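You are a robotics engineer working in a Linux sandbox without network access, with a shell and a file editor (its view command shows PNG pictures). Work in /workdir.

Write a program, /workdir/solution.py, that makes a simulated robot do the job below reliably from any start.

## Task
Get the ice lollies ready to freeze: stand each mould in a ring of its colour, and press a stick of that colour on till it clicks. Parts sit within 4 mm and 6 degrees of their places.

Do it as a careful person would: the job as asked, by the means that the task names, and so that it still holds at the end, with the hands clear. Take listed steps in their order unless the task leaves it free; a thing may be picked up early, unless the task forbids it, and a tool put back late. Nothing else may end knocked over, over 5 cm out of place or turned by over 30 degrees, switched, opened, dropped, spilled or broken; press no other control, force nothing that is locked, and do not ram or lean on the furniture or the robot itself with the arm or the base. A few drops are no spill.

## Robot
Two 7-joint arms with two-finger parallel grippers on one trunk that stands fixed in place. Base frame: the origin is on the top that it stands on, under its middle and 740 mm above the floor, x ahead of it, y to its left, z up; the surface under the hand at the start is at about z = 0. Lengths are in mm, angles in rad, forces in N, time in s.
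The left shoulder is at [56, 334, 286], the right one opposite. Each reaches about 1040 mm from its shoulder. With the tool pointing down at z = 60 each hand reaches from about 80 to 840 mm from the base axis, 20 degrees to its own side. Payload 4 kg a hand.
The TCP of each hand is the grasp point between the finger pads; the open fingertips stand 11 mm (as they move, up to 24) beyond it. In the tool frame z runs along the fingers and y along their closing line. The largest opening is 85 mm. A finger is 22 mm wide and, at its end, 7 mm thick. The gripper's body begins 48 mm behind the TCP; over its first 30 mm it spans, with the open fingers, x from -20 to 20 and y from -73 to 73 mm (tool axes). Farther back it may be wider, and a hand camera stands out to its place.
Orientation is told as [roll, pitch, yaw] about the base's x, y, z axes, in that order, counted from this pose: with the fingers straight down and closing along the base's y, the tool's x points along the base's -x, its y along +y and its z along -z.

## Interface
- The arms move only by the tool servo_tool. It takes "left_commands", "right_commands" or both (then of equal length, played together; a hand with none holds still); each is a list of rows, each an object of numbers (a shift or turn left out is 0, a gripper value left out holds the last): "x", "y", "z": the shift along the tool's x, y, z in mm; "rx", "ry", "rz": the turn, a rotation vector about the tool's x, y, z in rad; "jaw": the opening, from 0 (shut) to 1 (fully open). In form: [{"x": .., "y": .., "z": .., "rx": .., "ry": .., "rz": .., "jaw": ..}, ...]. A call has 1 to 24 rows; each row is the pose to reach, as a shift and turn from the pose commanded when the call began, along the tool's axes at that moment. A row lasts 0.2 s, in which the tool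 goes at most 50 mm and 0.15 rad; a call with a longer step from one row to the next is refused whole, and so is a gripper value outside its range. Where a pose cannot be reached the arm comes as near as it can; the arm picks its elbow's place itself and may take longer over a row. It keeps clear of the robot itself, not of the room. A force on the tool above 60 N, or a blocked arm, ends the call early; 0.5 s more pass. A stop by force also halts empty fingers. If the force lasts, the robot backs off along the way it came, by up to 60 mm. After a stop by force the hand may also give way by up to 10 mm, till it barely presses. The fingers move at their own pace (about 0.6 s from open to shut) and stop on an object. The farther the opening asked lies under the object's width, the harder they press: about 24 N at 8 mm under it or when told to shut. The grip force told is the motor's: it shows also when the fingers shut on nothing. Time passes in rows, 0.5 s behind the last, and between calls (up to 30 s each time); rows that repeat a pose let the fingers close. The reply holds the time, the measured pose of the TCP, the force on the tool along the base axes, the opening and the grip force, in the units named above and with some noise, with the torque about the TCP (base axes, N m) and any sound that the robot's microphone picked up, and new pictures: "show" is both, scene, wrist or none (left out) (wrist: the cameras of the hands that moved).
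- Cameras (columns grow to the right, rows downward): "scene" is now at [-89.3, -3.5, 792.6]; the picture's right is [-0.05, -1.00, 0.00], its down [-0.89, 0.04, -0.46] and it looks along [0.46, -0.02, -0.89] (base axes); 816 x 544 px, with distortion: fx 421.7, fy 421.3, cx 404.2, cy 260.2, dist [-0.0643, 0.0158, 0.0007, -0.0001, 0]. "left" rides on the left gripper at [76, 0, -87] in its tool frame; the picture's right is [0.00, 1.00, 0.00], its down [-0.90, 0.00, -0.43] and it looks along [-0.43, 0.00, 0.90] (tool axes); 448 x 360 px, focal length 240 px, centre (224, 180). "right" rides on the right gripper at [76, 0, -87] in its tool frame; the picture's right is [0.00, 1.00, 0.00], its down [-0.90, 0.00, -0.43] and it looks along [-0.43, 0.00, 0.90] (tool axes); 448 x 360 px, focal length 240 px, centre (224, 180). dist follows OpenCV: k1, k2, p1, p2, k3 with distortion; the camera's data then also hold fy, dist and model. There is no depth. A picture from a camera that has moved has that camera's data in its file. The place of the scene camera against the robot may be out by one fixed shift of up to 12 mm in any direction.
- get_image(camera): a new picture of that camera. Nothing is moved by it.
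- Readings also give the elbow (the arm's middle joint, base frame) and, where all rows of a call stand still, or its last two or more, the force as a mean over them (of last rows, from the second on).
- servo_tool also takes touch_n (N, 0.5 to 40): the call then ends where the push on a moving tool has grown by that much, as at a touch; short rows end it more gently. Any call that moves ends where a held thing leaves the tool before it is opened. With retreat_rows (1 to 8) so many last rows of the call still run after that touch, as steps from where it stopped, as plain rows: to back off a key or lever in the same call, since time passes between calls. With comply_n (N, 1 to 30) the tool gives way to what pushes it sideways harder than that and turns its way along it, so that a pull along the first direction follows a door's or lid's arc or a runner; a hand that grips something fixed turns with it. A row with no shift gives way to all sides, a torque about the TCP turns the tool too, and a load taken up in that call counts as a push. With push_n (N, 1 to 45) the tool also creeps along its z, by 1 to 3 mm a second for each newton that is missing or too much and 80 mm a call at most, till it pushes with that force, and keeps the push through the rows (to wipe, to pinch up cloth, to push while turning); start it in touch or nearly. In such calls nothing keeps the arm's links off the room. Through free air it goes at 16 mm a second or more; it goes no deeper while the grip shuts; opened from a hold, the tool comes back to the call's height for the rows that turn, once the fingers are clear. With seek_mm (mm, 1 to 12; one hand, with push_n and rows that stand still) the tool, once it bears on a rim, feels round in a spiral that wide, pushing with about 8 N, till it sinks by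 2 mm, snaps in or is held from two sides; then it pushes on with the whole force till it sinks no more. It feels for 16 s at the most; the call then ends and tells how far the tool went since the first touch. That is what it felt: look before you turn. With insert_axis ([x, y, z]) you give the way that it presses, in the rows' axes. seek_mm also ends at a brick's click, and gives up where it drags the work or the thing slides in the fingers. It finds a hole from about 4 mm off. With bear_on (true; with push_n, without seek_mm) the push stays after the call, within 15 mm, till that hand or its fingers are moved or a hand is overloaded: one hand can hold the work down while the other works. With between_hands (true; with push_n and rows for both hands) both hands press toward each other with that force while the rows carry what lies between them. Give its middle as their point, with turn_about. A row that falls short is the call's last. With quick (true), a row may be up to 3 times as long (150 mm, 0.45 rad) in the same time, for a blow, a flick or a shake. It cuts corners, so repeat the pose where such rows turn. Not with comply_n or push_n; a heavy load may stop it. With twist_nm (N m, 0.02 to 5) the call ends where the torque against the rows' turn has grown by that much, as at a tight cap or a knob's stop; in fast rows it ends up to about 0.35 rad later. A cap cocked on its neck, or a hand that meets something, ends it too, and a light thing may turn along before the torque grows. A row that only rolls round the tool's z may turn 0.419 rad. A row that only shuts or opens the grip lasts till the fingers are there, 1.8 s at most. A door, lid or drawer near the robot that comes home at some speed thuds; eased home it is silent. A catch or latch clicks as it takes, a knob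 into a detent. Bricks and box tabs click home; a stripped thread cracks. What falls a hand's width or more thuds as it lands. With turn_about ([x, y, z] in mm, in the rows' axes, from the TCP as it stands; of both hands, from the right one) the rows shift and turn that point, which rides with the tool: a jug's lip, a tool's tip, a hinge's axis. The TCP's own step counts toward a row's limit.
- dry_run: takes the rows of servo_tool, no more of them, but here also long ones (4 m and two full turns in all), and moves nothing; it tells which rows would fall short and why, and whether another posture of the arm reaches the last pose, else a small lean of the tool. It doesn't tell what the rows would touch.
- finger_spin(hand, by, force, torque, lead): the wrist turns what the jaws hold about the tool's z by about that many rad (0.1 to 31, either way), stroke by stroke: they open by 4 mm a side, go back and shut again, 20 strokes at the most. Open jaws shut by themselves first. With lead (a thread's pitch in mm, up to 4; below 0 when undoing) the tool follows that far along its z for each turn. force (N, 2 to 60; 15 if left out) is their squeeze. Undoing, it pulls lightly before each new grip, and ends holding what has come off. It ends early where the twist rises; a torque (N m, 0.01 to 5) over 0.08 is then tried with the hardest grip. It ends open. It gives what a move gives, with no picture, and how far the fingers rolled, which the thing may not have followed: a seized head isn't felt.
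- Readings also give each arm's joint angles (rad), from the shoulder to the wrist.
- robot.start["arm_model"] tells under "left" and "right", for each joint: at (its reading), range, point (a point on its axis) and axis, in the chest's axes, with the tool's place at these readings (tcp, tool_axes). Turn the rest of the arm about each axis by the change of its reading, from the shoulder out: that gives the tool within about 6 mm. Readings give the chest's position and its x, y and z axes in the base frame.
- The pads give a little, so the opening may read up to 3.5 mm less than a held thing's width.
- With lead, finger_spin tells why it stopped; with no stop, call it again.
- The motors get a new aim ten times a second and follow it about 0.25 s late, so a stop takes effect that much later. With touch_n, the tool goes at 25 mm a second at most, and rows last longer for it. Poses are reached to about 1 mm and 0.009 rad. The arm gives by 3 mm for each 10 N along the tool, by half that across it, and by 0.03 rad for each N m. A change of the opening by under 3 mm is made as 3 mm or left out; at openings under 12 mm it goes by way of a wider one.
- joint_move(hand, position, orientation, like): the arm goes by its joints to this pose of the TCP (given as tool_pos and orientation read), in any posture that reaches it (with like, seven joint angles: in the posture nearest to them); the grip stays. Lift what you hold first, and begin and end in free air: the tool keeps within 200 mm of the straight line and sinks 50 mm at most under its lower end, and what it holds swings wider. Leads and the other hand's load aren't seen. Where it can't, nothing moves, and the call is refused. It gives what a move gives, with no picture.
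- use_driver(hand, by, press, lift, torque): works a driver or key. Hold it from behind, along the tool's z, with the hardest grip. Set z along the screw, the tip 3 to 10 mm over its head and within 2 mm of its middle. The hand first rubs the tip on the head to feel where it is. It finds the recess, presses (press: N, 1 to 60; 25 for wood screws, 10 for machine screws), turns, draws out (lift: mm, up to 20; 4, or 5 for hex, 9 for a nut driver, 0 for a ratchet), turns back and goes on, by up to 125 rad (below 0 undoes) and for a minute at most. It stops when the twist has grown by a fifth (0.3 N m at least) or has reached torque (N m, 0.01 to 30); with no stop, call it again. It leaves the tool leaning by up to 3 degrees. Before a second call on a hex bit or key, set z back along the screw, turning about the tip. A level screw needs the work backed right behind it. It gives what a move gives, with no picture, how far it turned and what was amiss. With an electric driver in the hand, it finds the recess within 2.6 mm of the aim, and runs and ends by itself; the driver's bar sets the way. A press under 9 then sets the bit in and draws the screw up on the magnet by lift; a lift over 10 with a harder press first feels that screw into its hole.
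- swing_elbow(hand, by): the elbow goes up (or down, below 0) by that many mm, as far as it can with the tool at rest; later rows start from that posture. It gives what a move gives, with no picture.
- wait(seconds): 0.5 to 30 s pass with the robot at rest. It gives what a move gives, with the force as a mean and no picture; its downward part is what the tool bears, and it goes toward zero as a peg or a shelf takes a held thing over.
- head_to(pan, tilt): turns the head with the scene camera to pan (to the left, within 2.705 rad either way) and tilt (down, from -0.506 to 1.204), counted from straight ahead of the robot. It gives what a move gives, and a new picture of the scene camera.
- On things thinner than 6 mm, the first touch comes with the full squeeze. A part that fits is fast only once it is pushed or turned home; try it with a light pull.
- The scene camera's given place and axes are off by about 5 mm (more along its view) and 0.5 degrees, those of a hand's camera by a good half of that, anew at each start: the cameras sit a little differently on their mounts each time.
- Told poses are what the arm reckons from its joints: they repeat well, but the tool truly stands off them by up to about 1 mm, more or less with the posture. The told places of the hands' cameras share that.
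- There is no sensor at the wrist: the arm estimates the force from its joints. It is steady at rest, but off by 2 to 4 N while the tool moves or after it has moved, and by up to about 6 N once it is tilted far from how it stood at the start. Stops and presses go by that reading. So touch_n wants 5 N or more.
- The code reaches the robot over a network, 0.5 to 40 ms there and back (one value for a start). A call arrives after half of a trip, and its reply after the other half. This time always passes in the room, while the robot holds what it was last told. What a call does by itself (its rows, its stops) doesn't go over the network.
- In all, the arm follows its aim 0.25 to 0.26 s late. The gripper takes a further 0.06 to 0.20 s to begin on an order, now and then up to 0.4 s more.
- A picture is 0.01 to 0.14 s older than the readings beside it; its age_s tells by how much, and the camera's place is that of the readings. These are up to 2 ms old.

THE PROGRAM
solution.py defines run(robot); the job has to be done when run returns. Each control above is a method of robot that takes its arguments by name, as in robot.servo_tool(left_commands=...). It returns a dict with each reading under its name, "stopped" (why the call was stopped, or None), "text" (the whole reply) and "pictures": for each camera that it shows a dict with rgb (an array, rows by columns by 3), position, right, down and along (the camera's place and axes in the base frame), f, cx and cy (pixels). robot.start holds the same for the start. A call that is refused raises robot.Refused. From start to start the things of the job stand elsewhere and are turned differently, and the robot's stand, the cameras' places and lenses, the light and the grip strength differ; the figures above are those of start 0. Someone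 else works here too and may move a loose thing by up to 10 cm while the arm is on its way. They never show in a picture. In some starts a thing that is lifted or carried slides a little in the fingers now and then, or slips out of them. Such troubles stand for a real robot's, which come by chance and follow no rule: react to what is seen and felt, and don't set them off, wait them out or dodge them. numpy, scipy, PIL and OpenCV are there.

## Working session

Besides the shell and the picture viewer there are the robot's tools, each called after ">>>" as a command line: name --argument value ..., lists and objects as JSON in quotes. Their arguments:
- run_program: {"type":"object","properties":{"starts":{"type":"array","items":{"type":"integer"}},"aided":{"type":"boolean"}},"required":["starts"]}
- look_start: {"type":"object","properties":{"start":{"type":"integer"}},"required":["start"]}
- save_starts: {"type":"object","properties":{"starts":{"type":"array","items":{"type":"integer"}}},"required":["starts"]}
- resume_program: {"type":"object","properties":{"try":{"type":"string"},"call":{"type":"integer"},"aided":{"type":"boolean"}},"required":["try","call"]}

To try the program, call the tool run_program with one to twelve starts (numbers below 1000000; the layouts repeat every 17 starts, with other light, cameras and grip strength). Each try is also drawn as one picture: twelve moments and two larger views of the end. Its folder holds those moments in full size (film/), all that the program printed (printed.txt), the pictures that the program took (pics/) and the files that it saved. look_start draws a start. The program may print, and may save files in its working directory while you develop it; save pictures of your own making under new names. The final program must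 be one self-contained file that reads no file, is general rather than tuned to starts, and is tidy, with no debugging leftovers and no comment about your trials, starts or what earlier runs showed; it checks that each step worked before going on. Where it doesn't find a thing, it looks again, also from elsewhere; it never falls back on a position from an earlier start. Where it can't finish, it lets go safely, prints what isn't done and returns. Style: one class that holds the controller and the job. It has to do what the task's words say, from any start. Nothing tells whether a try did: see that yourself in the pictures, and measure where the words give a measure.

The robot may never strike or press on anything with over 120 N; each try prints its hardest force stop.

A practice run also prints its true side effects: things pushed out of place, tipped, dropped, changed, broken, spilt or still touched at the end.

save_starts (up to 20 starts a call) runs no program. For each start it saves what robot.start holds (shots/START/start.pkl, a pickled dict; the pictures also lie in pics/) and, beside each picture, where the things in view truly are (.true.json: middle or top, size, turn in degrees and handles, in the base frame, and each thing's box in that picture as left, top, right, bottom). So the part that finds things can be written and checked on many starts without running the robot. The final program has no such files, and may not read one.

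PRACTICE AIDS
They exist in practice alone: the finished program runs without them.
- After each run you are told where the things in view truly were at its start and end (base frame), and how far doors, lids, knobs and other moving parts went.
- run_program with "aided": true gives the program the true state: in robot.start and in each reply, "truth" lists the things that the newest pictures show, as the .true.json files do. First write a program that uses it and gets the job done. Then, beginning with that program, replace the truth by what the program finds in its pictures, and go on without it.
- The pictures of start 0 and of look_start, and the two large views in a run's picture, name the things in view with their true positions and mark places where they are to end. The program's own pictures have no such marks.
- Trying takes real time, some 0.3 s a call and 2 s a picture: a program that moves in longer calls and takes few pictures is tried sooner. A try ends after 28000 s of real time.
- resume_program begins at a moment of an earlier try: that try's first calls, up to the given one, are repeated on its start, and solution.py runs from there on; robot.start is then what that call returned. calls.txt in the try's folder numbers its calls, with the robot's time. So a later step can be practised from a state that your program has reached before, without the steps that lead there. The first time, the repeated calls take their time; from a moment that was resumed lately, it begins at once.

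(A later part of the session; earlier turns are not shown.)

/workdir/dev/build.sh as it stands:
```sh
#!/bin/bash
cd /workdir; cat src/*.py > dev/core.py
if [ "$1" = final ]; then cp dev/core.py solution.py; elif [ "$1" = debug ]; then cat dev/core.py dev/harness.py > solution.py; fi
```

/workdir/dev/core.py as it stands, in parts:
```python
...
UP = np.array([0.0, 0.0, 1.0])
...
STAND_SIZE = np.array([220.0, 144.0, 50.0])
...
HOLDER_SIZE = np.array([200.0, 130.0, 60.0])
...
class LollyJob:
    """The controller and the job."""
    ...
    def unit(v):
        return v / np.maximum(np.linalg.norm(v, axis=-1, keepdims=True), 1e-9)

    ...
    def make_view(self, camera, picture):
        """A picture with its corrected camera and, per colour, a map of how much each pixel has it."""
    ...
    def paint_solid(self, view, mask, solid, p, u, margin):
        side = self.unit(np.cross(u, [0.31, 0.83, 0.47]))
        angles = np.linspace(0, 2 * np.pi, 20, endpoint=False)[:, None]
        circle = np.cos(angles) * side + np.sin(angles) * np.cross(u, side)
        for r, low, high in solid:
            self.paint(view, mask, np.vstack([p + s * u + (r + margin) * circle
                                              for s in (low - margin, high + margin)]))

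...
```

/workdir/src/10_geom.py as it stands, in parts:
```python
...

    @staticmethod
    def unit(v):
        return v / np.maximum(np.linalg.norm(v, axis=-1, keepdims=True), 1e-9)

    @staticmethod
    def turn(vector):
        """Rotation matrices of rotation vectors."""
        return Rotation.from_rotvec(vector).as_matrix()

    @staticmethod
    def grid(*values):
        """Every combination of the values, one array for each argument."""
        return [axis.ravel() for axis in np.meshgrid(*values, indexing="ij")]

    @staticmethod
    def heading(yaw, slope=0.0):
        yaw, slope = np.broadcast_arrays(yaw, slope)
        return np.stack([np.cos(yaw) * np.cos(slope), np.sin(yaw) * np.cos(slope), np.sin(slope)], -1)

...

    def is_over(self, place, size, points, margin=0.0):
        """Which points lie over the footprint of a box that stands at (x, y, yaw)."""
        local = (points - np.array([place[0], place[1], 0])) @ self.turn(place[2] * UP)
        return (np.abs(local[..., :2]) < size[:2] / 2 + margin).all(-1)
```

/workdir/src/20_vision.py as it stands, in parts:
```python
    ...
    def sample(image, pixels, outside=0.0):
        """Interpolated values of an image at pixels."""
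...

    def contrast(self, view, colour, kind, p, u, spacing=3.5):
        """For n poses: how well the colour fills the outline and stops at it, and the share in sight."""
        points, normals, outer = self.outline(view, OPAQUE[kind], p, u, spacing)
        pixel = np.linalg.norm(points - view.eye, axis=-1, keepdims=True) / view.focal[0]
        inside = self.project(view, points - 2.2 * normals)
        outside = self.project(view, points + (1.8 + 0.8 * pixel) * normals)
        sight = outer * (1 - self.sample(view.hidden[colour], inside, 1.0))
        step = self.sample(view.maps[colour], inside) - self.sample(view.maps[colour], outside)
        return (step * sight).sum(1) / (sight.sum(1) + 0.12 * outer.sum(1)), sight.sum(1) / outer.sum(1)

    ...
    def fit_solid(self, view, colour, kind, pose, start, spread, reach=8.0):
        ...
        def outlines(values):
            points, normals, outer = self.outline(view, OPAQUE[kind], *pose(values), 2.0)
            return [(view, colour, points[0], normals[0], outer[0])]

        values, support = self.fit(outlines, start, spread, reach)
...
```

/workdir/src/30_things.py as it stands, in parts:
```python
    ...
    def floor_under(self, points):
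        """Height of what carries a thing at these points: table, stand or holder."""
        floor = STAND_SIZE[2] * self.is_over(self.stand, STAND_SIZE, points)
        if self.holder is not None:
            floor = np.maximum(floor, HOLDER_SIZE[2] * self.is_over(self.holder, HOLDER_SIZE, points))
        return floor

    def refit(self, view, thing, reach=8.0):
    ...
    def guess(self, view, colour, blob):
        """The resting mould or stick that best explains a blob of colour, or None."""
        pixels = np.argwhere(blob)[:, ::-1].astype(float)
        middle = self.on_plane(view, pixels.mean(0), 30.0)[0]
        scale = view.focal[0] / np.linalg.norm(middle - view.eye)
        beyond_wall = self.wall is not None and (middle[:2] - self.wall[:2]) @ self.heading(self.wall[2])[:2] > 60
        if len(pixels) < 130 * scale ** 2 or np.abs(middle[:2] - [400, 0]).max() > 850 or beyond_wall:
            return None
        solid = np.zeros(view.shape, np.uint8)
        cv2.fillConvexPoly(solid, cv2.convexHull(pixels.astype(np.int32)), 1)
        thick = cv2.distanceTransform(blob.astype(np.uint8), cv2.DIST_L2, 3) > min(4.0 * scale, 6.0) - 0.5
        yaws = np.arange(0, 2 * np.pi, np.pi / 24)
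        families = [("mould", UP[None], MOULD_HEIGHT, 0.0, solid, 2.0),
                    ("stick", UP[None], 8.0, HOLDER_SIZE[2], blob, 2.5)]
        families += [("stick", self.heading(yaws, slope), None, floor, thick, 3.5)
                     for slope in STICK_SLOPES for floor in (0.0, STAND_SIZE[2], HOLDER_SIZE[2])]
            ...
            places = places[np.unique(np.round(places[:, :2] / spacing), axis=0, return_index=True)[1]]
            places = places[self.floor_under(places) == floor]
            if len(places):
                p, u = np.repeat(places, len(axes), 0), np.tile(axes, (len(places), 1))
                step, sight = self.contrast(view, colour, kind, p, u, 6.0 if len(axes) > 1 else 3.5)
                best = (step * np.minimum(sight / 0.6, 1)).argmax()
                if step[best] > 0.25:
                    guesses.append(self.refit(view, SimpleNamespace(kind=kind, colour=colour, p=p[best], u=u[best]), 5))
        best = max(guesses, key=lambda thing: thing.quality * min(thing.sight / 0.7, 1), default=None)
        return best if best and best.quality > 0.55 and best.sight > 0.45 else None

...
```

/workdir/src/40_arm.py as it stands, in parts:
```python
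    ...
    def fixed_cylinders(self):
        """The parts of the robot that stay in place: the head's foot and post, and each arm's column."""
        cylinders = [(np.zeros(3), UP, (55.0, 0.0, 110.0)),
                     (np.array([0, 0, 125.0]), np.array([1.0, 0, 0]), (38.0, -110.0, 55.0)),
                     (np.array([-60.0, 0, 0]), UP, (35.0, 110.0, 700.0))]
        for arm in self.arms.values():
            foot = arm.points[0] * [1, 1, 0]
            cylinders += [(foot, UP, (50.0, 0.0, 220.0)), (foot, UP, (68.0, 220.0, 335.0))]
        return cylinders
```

View /workdir/runs/003_start0/film.png

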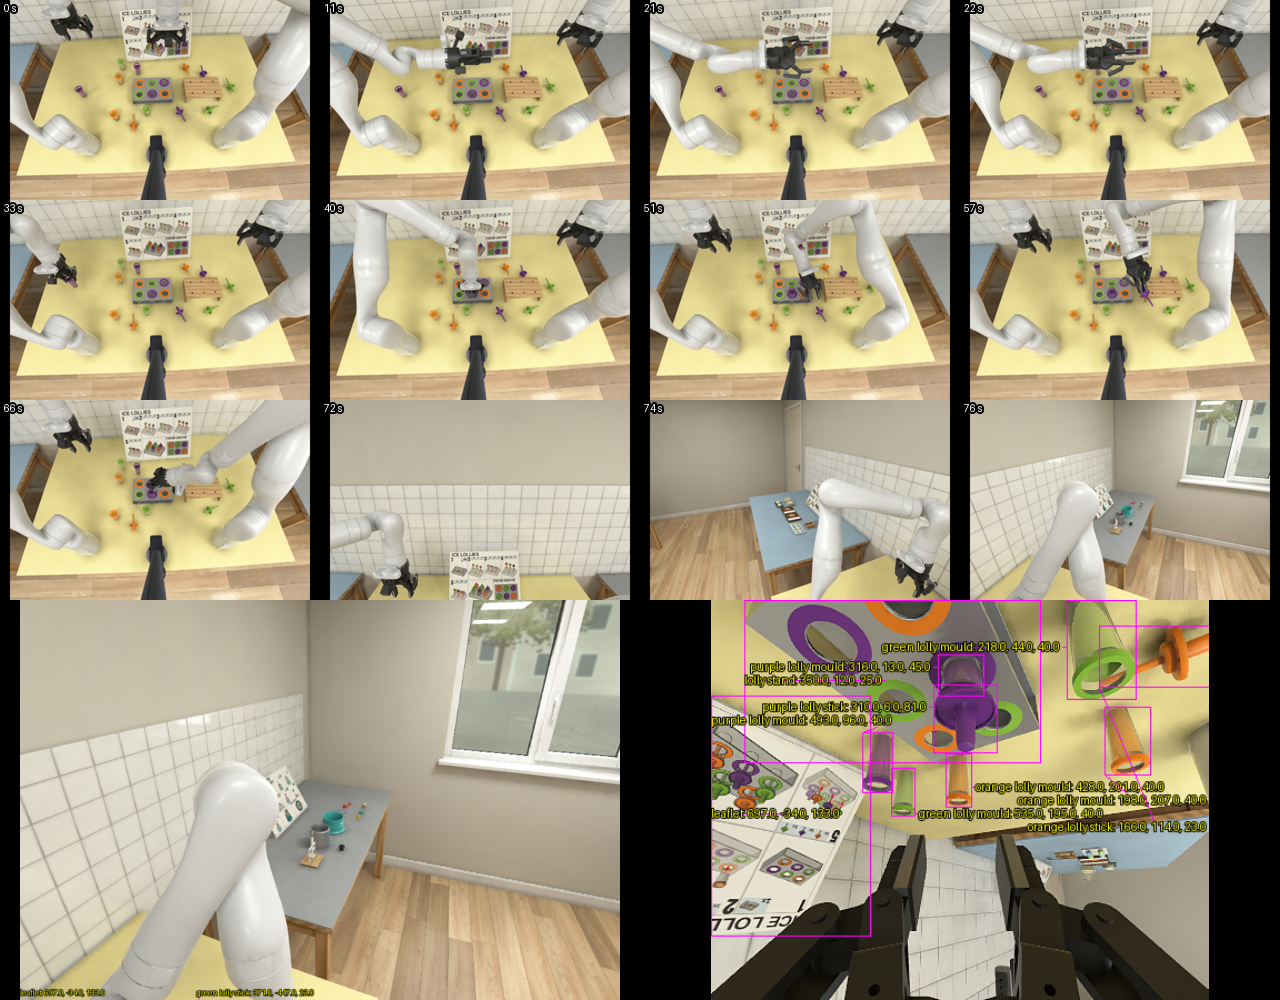

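```bash
cd /workdir && cat > /tmp/post.py <<'E'
import sys; sys.path.insert(0,'dev')
from core import *; import pickle
ims=[]
for i in (0,1,3,7,13,20,33,45):
    s=pickle.load(open(f'shots/{i}/start.pkl','rb')); j=LollyJob(SimpleNamespace(start=s)); v=j.make_view('scene',s['pictures']['scene'])
    im=v.rgb[:,:,::-1].astype(np.uint8).copy()
    print(i,s['head pan, tilt'],s['pictures']['scene']['position'])
    for p,u,sol in [(np.zeros(3),UP,(52,0,50)),(np.array([0,0,75.]),np.array([1.,0,0]),(30,-90,75)),(np.array([-10,0,105.]),j.unit(np.array([-.2,0,1])),(20,0,520))]:
        m=np.zeros(v.shape,np.uint8); j.paint_solid(v,m,(sol,),p,u,0); c,_=cv2.findContours(m,0,1); cv2.drawContours(im,c,-1,(0,0,255),1)
    ims.append(cv2.resize(im[320:,290:530],None,fx=1.6,fy=1.6))
cv2.imwrite('/tmp/a.png',np.vstack([np.hstack(ims[:4]),np.hstack(ims[4:])]))
E
python /tmp/post.py
```

```text
0 [-0.049, 1.093] [-89.3  -3.5 792.6]
1 [-0.103, 1.103] [-90.4  -7.3 791.9]
3 [0.138, 1.199] [-98.9   8.5 785.5]
7 [-0.18, 1.183] [-98.  -11.2 786.5]
13 [-0.108, 1.031] [-84.8  -8.2 797.1]
20 [-0.173, 1.194] [-98.9 -10.7 785.9]
33 [-0.229, 0.96] [-81.1 -18.3 802.7]
45 [-0.148, 1.093] [-90.1 -10.4 792.6]
```

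View /tmp/a.png

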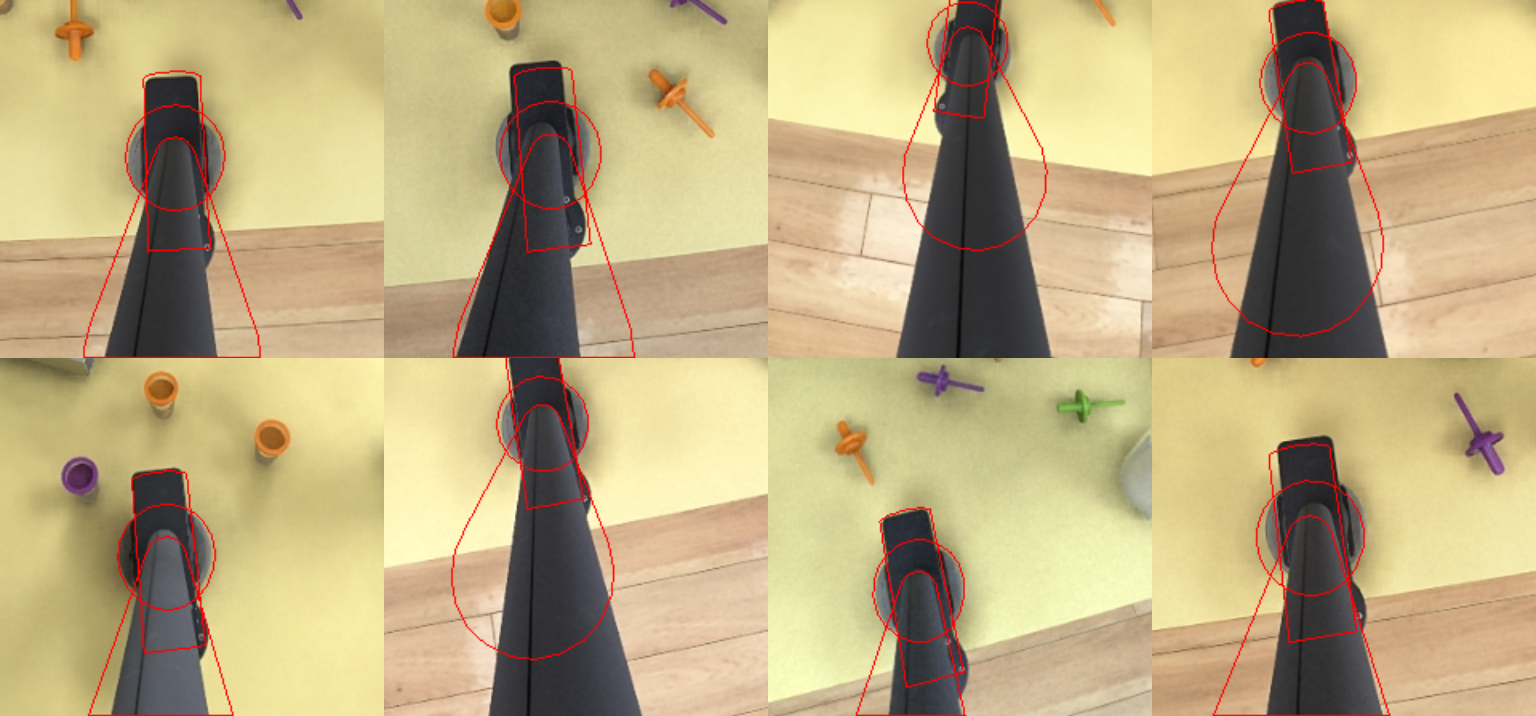

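```bash
cd /workdir && python - <<'E'
import re
def sub(f,a,b):
    s=open(f).read(); assert s.count(a)==1,(f,a,s.count(a)); open(f,'w').write(s.replace(a,b))
sub('src/40_arm.py','''        cylinders = [(np.zeros(3), UP, (55.0, 0.0, 110.0)),
                     (np.array([0, 0, 125.0]), np.array([1.0, 0, 0]), (38.0, -110.0, 55.0)),
                     (np.array([-60.0, 0, 0]), UP, (35.0, 110.0, 700.0))]
''','''        cylinders = [(np.zeros(3), UP, (52.0, 0.0, 60.0)),
                     (85 * UP, self.heading(0.0), (36.0, -100.0, 76.0)),
                     (np.array([-10.0, 0, 105.0]), self.heading(np.pi, 1.38), (20.0, 0.0, 520.0))]
''')
sub('src/10_geom.py','''    def is_over(self, place, size, points, margin=0.0):
        """Which points lie over the footprint of a box that stands at (x, y, yaw)."""
        local = (points - np.array([place[0], place[1], 0])) @ self.turn(place[2] * UP)
        return (np.abs(local[..., :2]) < size[:2] / 2 + margin).all(-1)
''','''    @staticmethod
    def is_over(place, size, points):
        """Which points lie over the footprint of a box that stands at (x, y, yaw)."""
        x, y, cos, sin = points[..., 0] - place[0], points[..., 1] - place[1], np.cos(place[2]), np.sin(place[2])
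        return (np.abs(x * cos + y * sin) < size[0] / 2) & (np.abs(y * cos - x * sin) < size[1] / 2)

    def furniture(self):
        """Place and size of the stand and the holder, as far as they have been found."""
        return [(place, size) for place, size in ((self.stand, STAND_SIZE), (self.holder, HOLDER_SIZE))
                if place is not None]

    def before_wall(self, points):
        """How far points lie on our side of the wall."""
        if self.wall is None:
            return np.full(points.shape[:-1], np.inf)
        return (self.wall[:2] - points[..., :2]) @ self.heading(self.wall[2])[:2]
''')
sub('src/20_vision.py','''    def contrast(self, view, colour, kind, p, u, spacing=3.5):''','''    def in_front(self, view, points):
        """Which points are not hidden under the top of the stand or the holder."""
        clear = np.ones(points.shape[:-1], bool)
        for place, size in self.furniture():
            share = (size[2] - points[..., 2:]) / np.maximum(view.eye[2] - points[..., 2:], 1.0)
            clear &= (share[..., 0] <= 0) | ~self.is_over(place, size, points + share * (view.eye - points))
        return clear

    def contrast(self, view, colour, kind, p, u, spacing=3.5):''')
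sub('src/20_vision.py','''        sight = outer * (1 - self.sample(view.hidden[colour], inside, 1.0))
''','''        outer &= self.in_front(view, points) | (u[..., 2:] < 0.95)
        sight = outer * self.in_front(view, points) * (1 - self.sample(view.hidden[colour], inside, 1.0))
''')
sub('src/20_vision.py','''            return [(view, colour, points[0], normals[0], outer[0])]
''','''            return [(view, colour, points[0], normals[0], outer[0] & self.in_front(view, points[0]))]
''')
sub('src/30_things.py','''        floor = STAND_SIZE[2] * self.is_over(self.stand, STAND_SIZE, points)
        if self.holder is not None:
            floor = np.maximum(floor, HOLDER_SIZE[2] * self.is_over(self.holder, HOLDER_SIZE, points))
        return floor
''','''        return np.max([size[2] * self.is_over(place, size, points) for place, size in self.furniture()], axis=0)
''')
sub('src/30_things.py','''        beyond_wall = self.wall is not None and (middle[:2] - self.wall[:2]) @ self.heading(self.wall[2])[:2] > 60
        if len(pixels) < 130 * scale ** 2 or np.abs(middle[:2] - [400, 0]).max() > 850 or beyond_wall:
''','''        if len(pixels) < 130 * scale ** 2 or np.abs(middle[:2] - [400, 0]).max() > 850 or self.before_wall(middle) < -60:
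''')
sub('src/30_things.py','''        best = max(guesses, key=lambda thing: thing.quality * min(thing.sight / 0.7, 1), default=None)
''','''        best = max(guesses, default=None, key=lambda thing: (
            thing.quality * min(thing.sight / 0.7, 1) - 0.03 * thing.grain * (0.15 < abs(thing.u[2]) < 0.95)))
''')
E
dev/build.sh; (python dev/test_shots.py 0 1 2 3 4 5 6 7 8 > /tmp/o1.txt & python dev/test_shots.py 9 10 11 12 13 14 15 16 > /tmp/o2.txt; wait); cat /tmp/o1.txt /tmp/o2.txt
```

```text
0 leaf [-11. -18.] 1 wall 810@0 stand [-10.  -2.] -1 holder [-5.  5.] 2 0.64 | s 12 | l 4 | r 6 miss  t 1.5 7.6
1 leaf [7. 3.] -0 wall 780@-0 stand [5. 5.] -1 holder [ 5. 10.] -3 0.60 | s 12 BAD(green mould [ 243. -419.   80.] d735 a0 q0.74 s1.00) | l 4 | r 2 miss gstick[270, -475] t 1.4 5.6
2 leaf [20. -6.] -0 wall 845@360 stand [14.  3.] 1 holder [5. 5.] -1 0.76 | s 12 | l 3 | r 2 miss  t 1.3 5.7
3 leaf [-16.   1.] 0 wall 755@0 stand [-15. -10.] -1 holder [-16.  -1.] 1 0.58 | s 12 | l 3 | r 4 miss  t 1.1 5.6
4 leaf [15.  9.] -1 wall 844@359 stand [11.  3.] -2 holder [5. 5.] -3 0.77 | s 12 | l 3 | r 4 miss  t 1.2 5.9
5 leaf [0. 2.] -1 wall 825@1 stand [-1. -2.] 1 holder [0. 0.] -1 0.75 | s 12 | l 3 | r 2 miss  t 1.3 5.1
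6 leaf [12.  1.] 0 wall 839@-1 stand [5. 2.] 0 holder [0. 0.] -1 0.76 | s 12 | l 4 | r 4 miss  t 1.1 6.3
7 leaf [ 6. -2.] 0 wall 835@-0 stand [ 5. -8.] -0 holder [0. 5.] -1 0.62 | s 10 | l 4 | r 3 miss  t 1.3 4.9
8 leaf [16. -4.] 0 wall 840@-0 stand [12.  4.] 1 holder [10.  5.] -1 0.63 | s 12 BAD(purple mould [ 461. -395.   80.] d683 a0 q0.64 s1.00) | l 6 | r 4 miss  t 1.4 6.5
9 leaf [9. 7.] -0 wall 835@360 stand [4. 4.] -1 holder [0. 0.] -3 0.68 | s 11 | l 2 | r 2 miss pstick[161, -387] t 1.6 5.1
10 leaf [ 5. -4.] -1 wall 833@1 stand [ 2. -8.] -0 holder [ 5. 10.] 3 0.65 | s 12 BAD(green mould [ 194. -551.   80.] d666 a0 q0.67 s0.77) | l 5 | r 5 miss gstick[205, -568] t 1.3 7.5
11 leaf [-7. 11.] 1 wall 820@361 stand [-5. 11.] 0 holder [-5.  0.] -3 0.69 | s 12 | l 4 | r 1 miss  t 1.4 5.2
12 leaf [-7.  4.] 1 wall 815@360 stand [-8.  6.] 1 holder [0. 0.] -3 0.70 | s 12 | l 3 | r 3 miss  t 1.4 5.1
13 leaf [17.  2.] -0 wall 482@91 stand [5. 3.] 2 holder [-5.  5.] -0 0.67 | s 10 BAD(green mould [ 677. -239.   80.] d231 a0 q0.74 s1.00) | l 4 | r 9 miss  t 1.2 7.7
14 leaf [-2.  0.] 0 wall 825@-1 stand [-2.  8.] -1 holder [-5. 10.] -1 0.73 | s 12 | l 4 | r 3 miss  t 1.3 6.0
15 leaf [-9. -4.] -0 wall 815@360 stand [-6. -2.] -1 holder [-10.   0.] -1 0.60 | s 12 | l 2 | r 3 miss  t 1.2 5.3
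16 leaf [6. 1.] 0 wall 835@1 stand [2. 8.] -1 holder [0. 5.] -1 0.73 | s 12 | l 4 | r 2 miss  t 1.4 5.5
```

```bash
cd /workdir && python - <<'E'
import cv2,numpy as np
ims=[cv2.imread(f'/tmp/det{i}.png')[100:900,200:1500] for i in (1,8,10,13)]
ims=[cv2.resize(i,None,fx=0.72,fy=0.72,interpolation=cv2.INTER_AREA) for i in ims]
cv2.imwrite('/tmp/a.png',np.vstack([np.hstack(ims[:2]),np.hstack(ims[2:])]))
E
```

```text
(no output)
```

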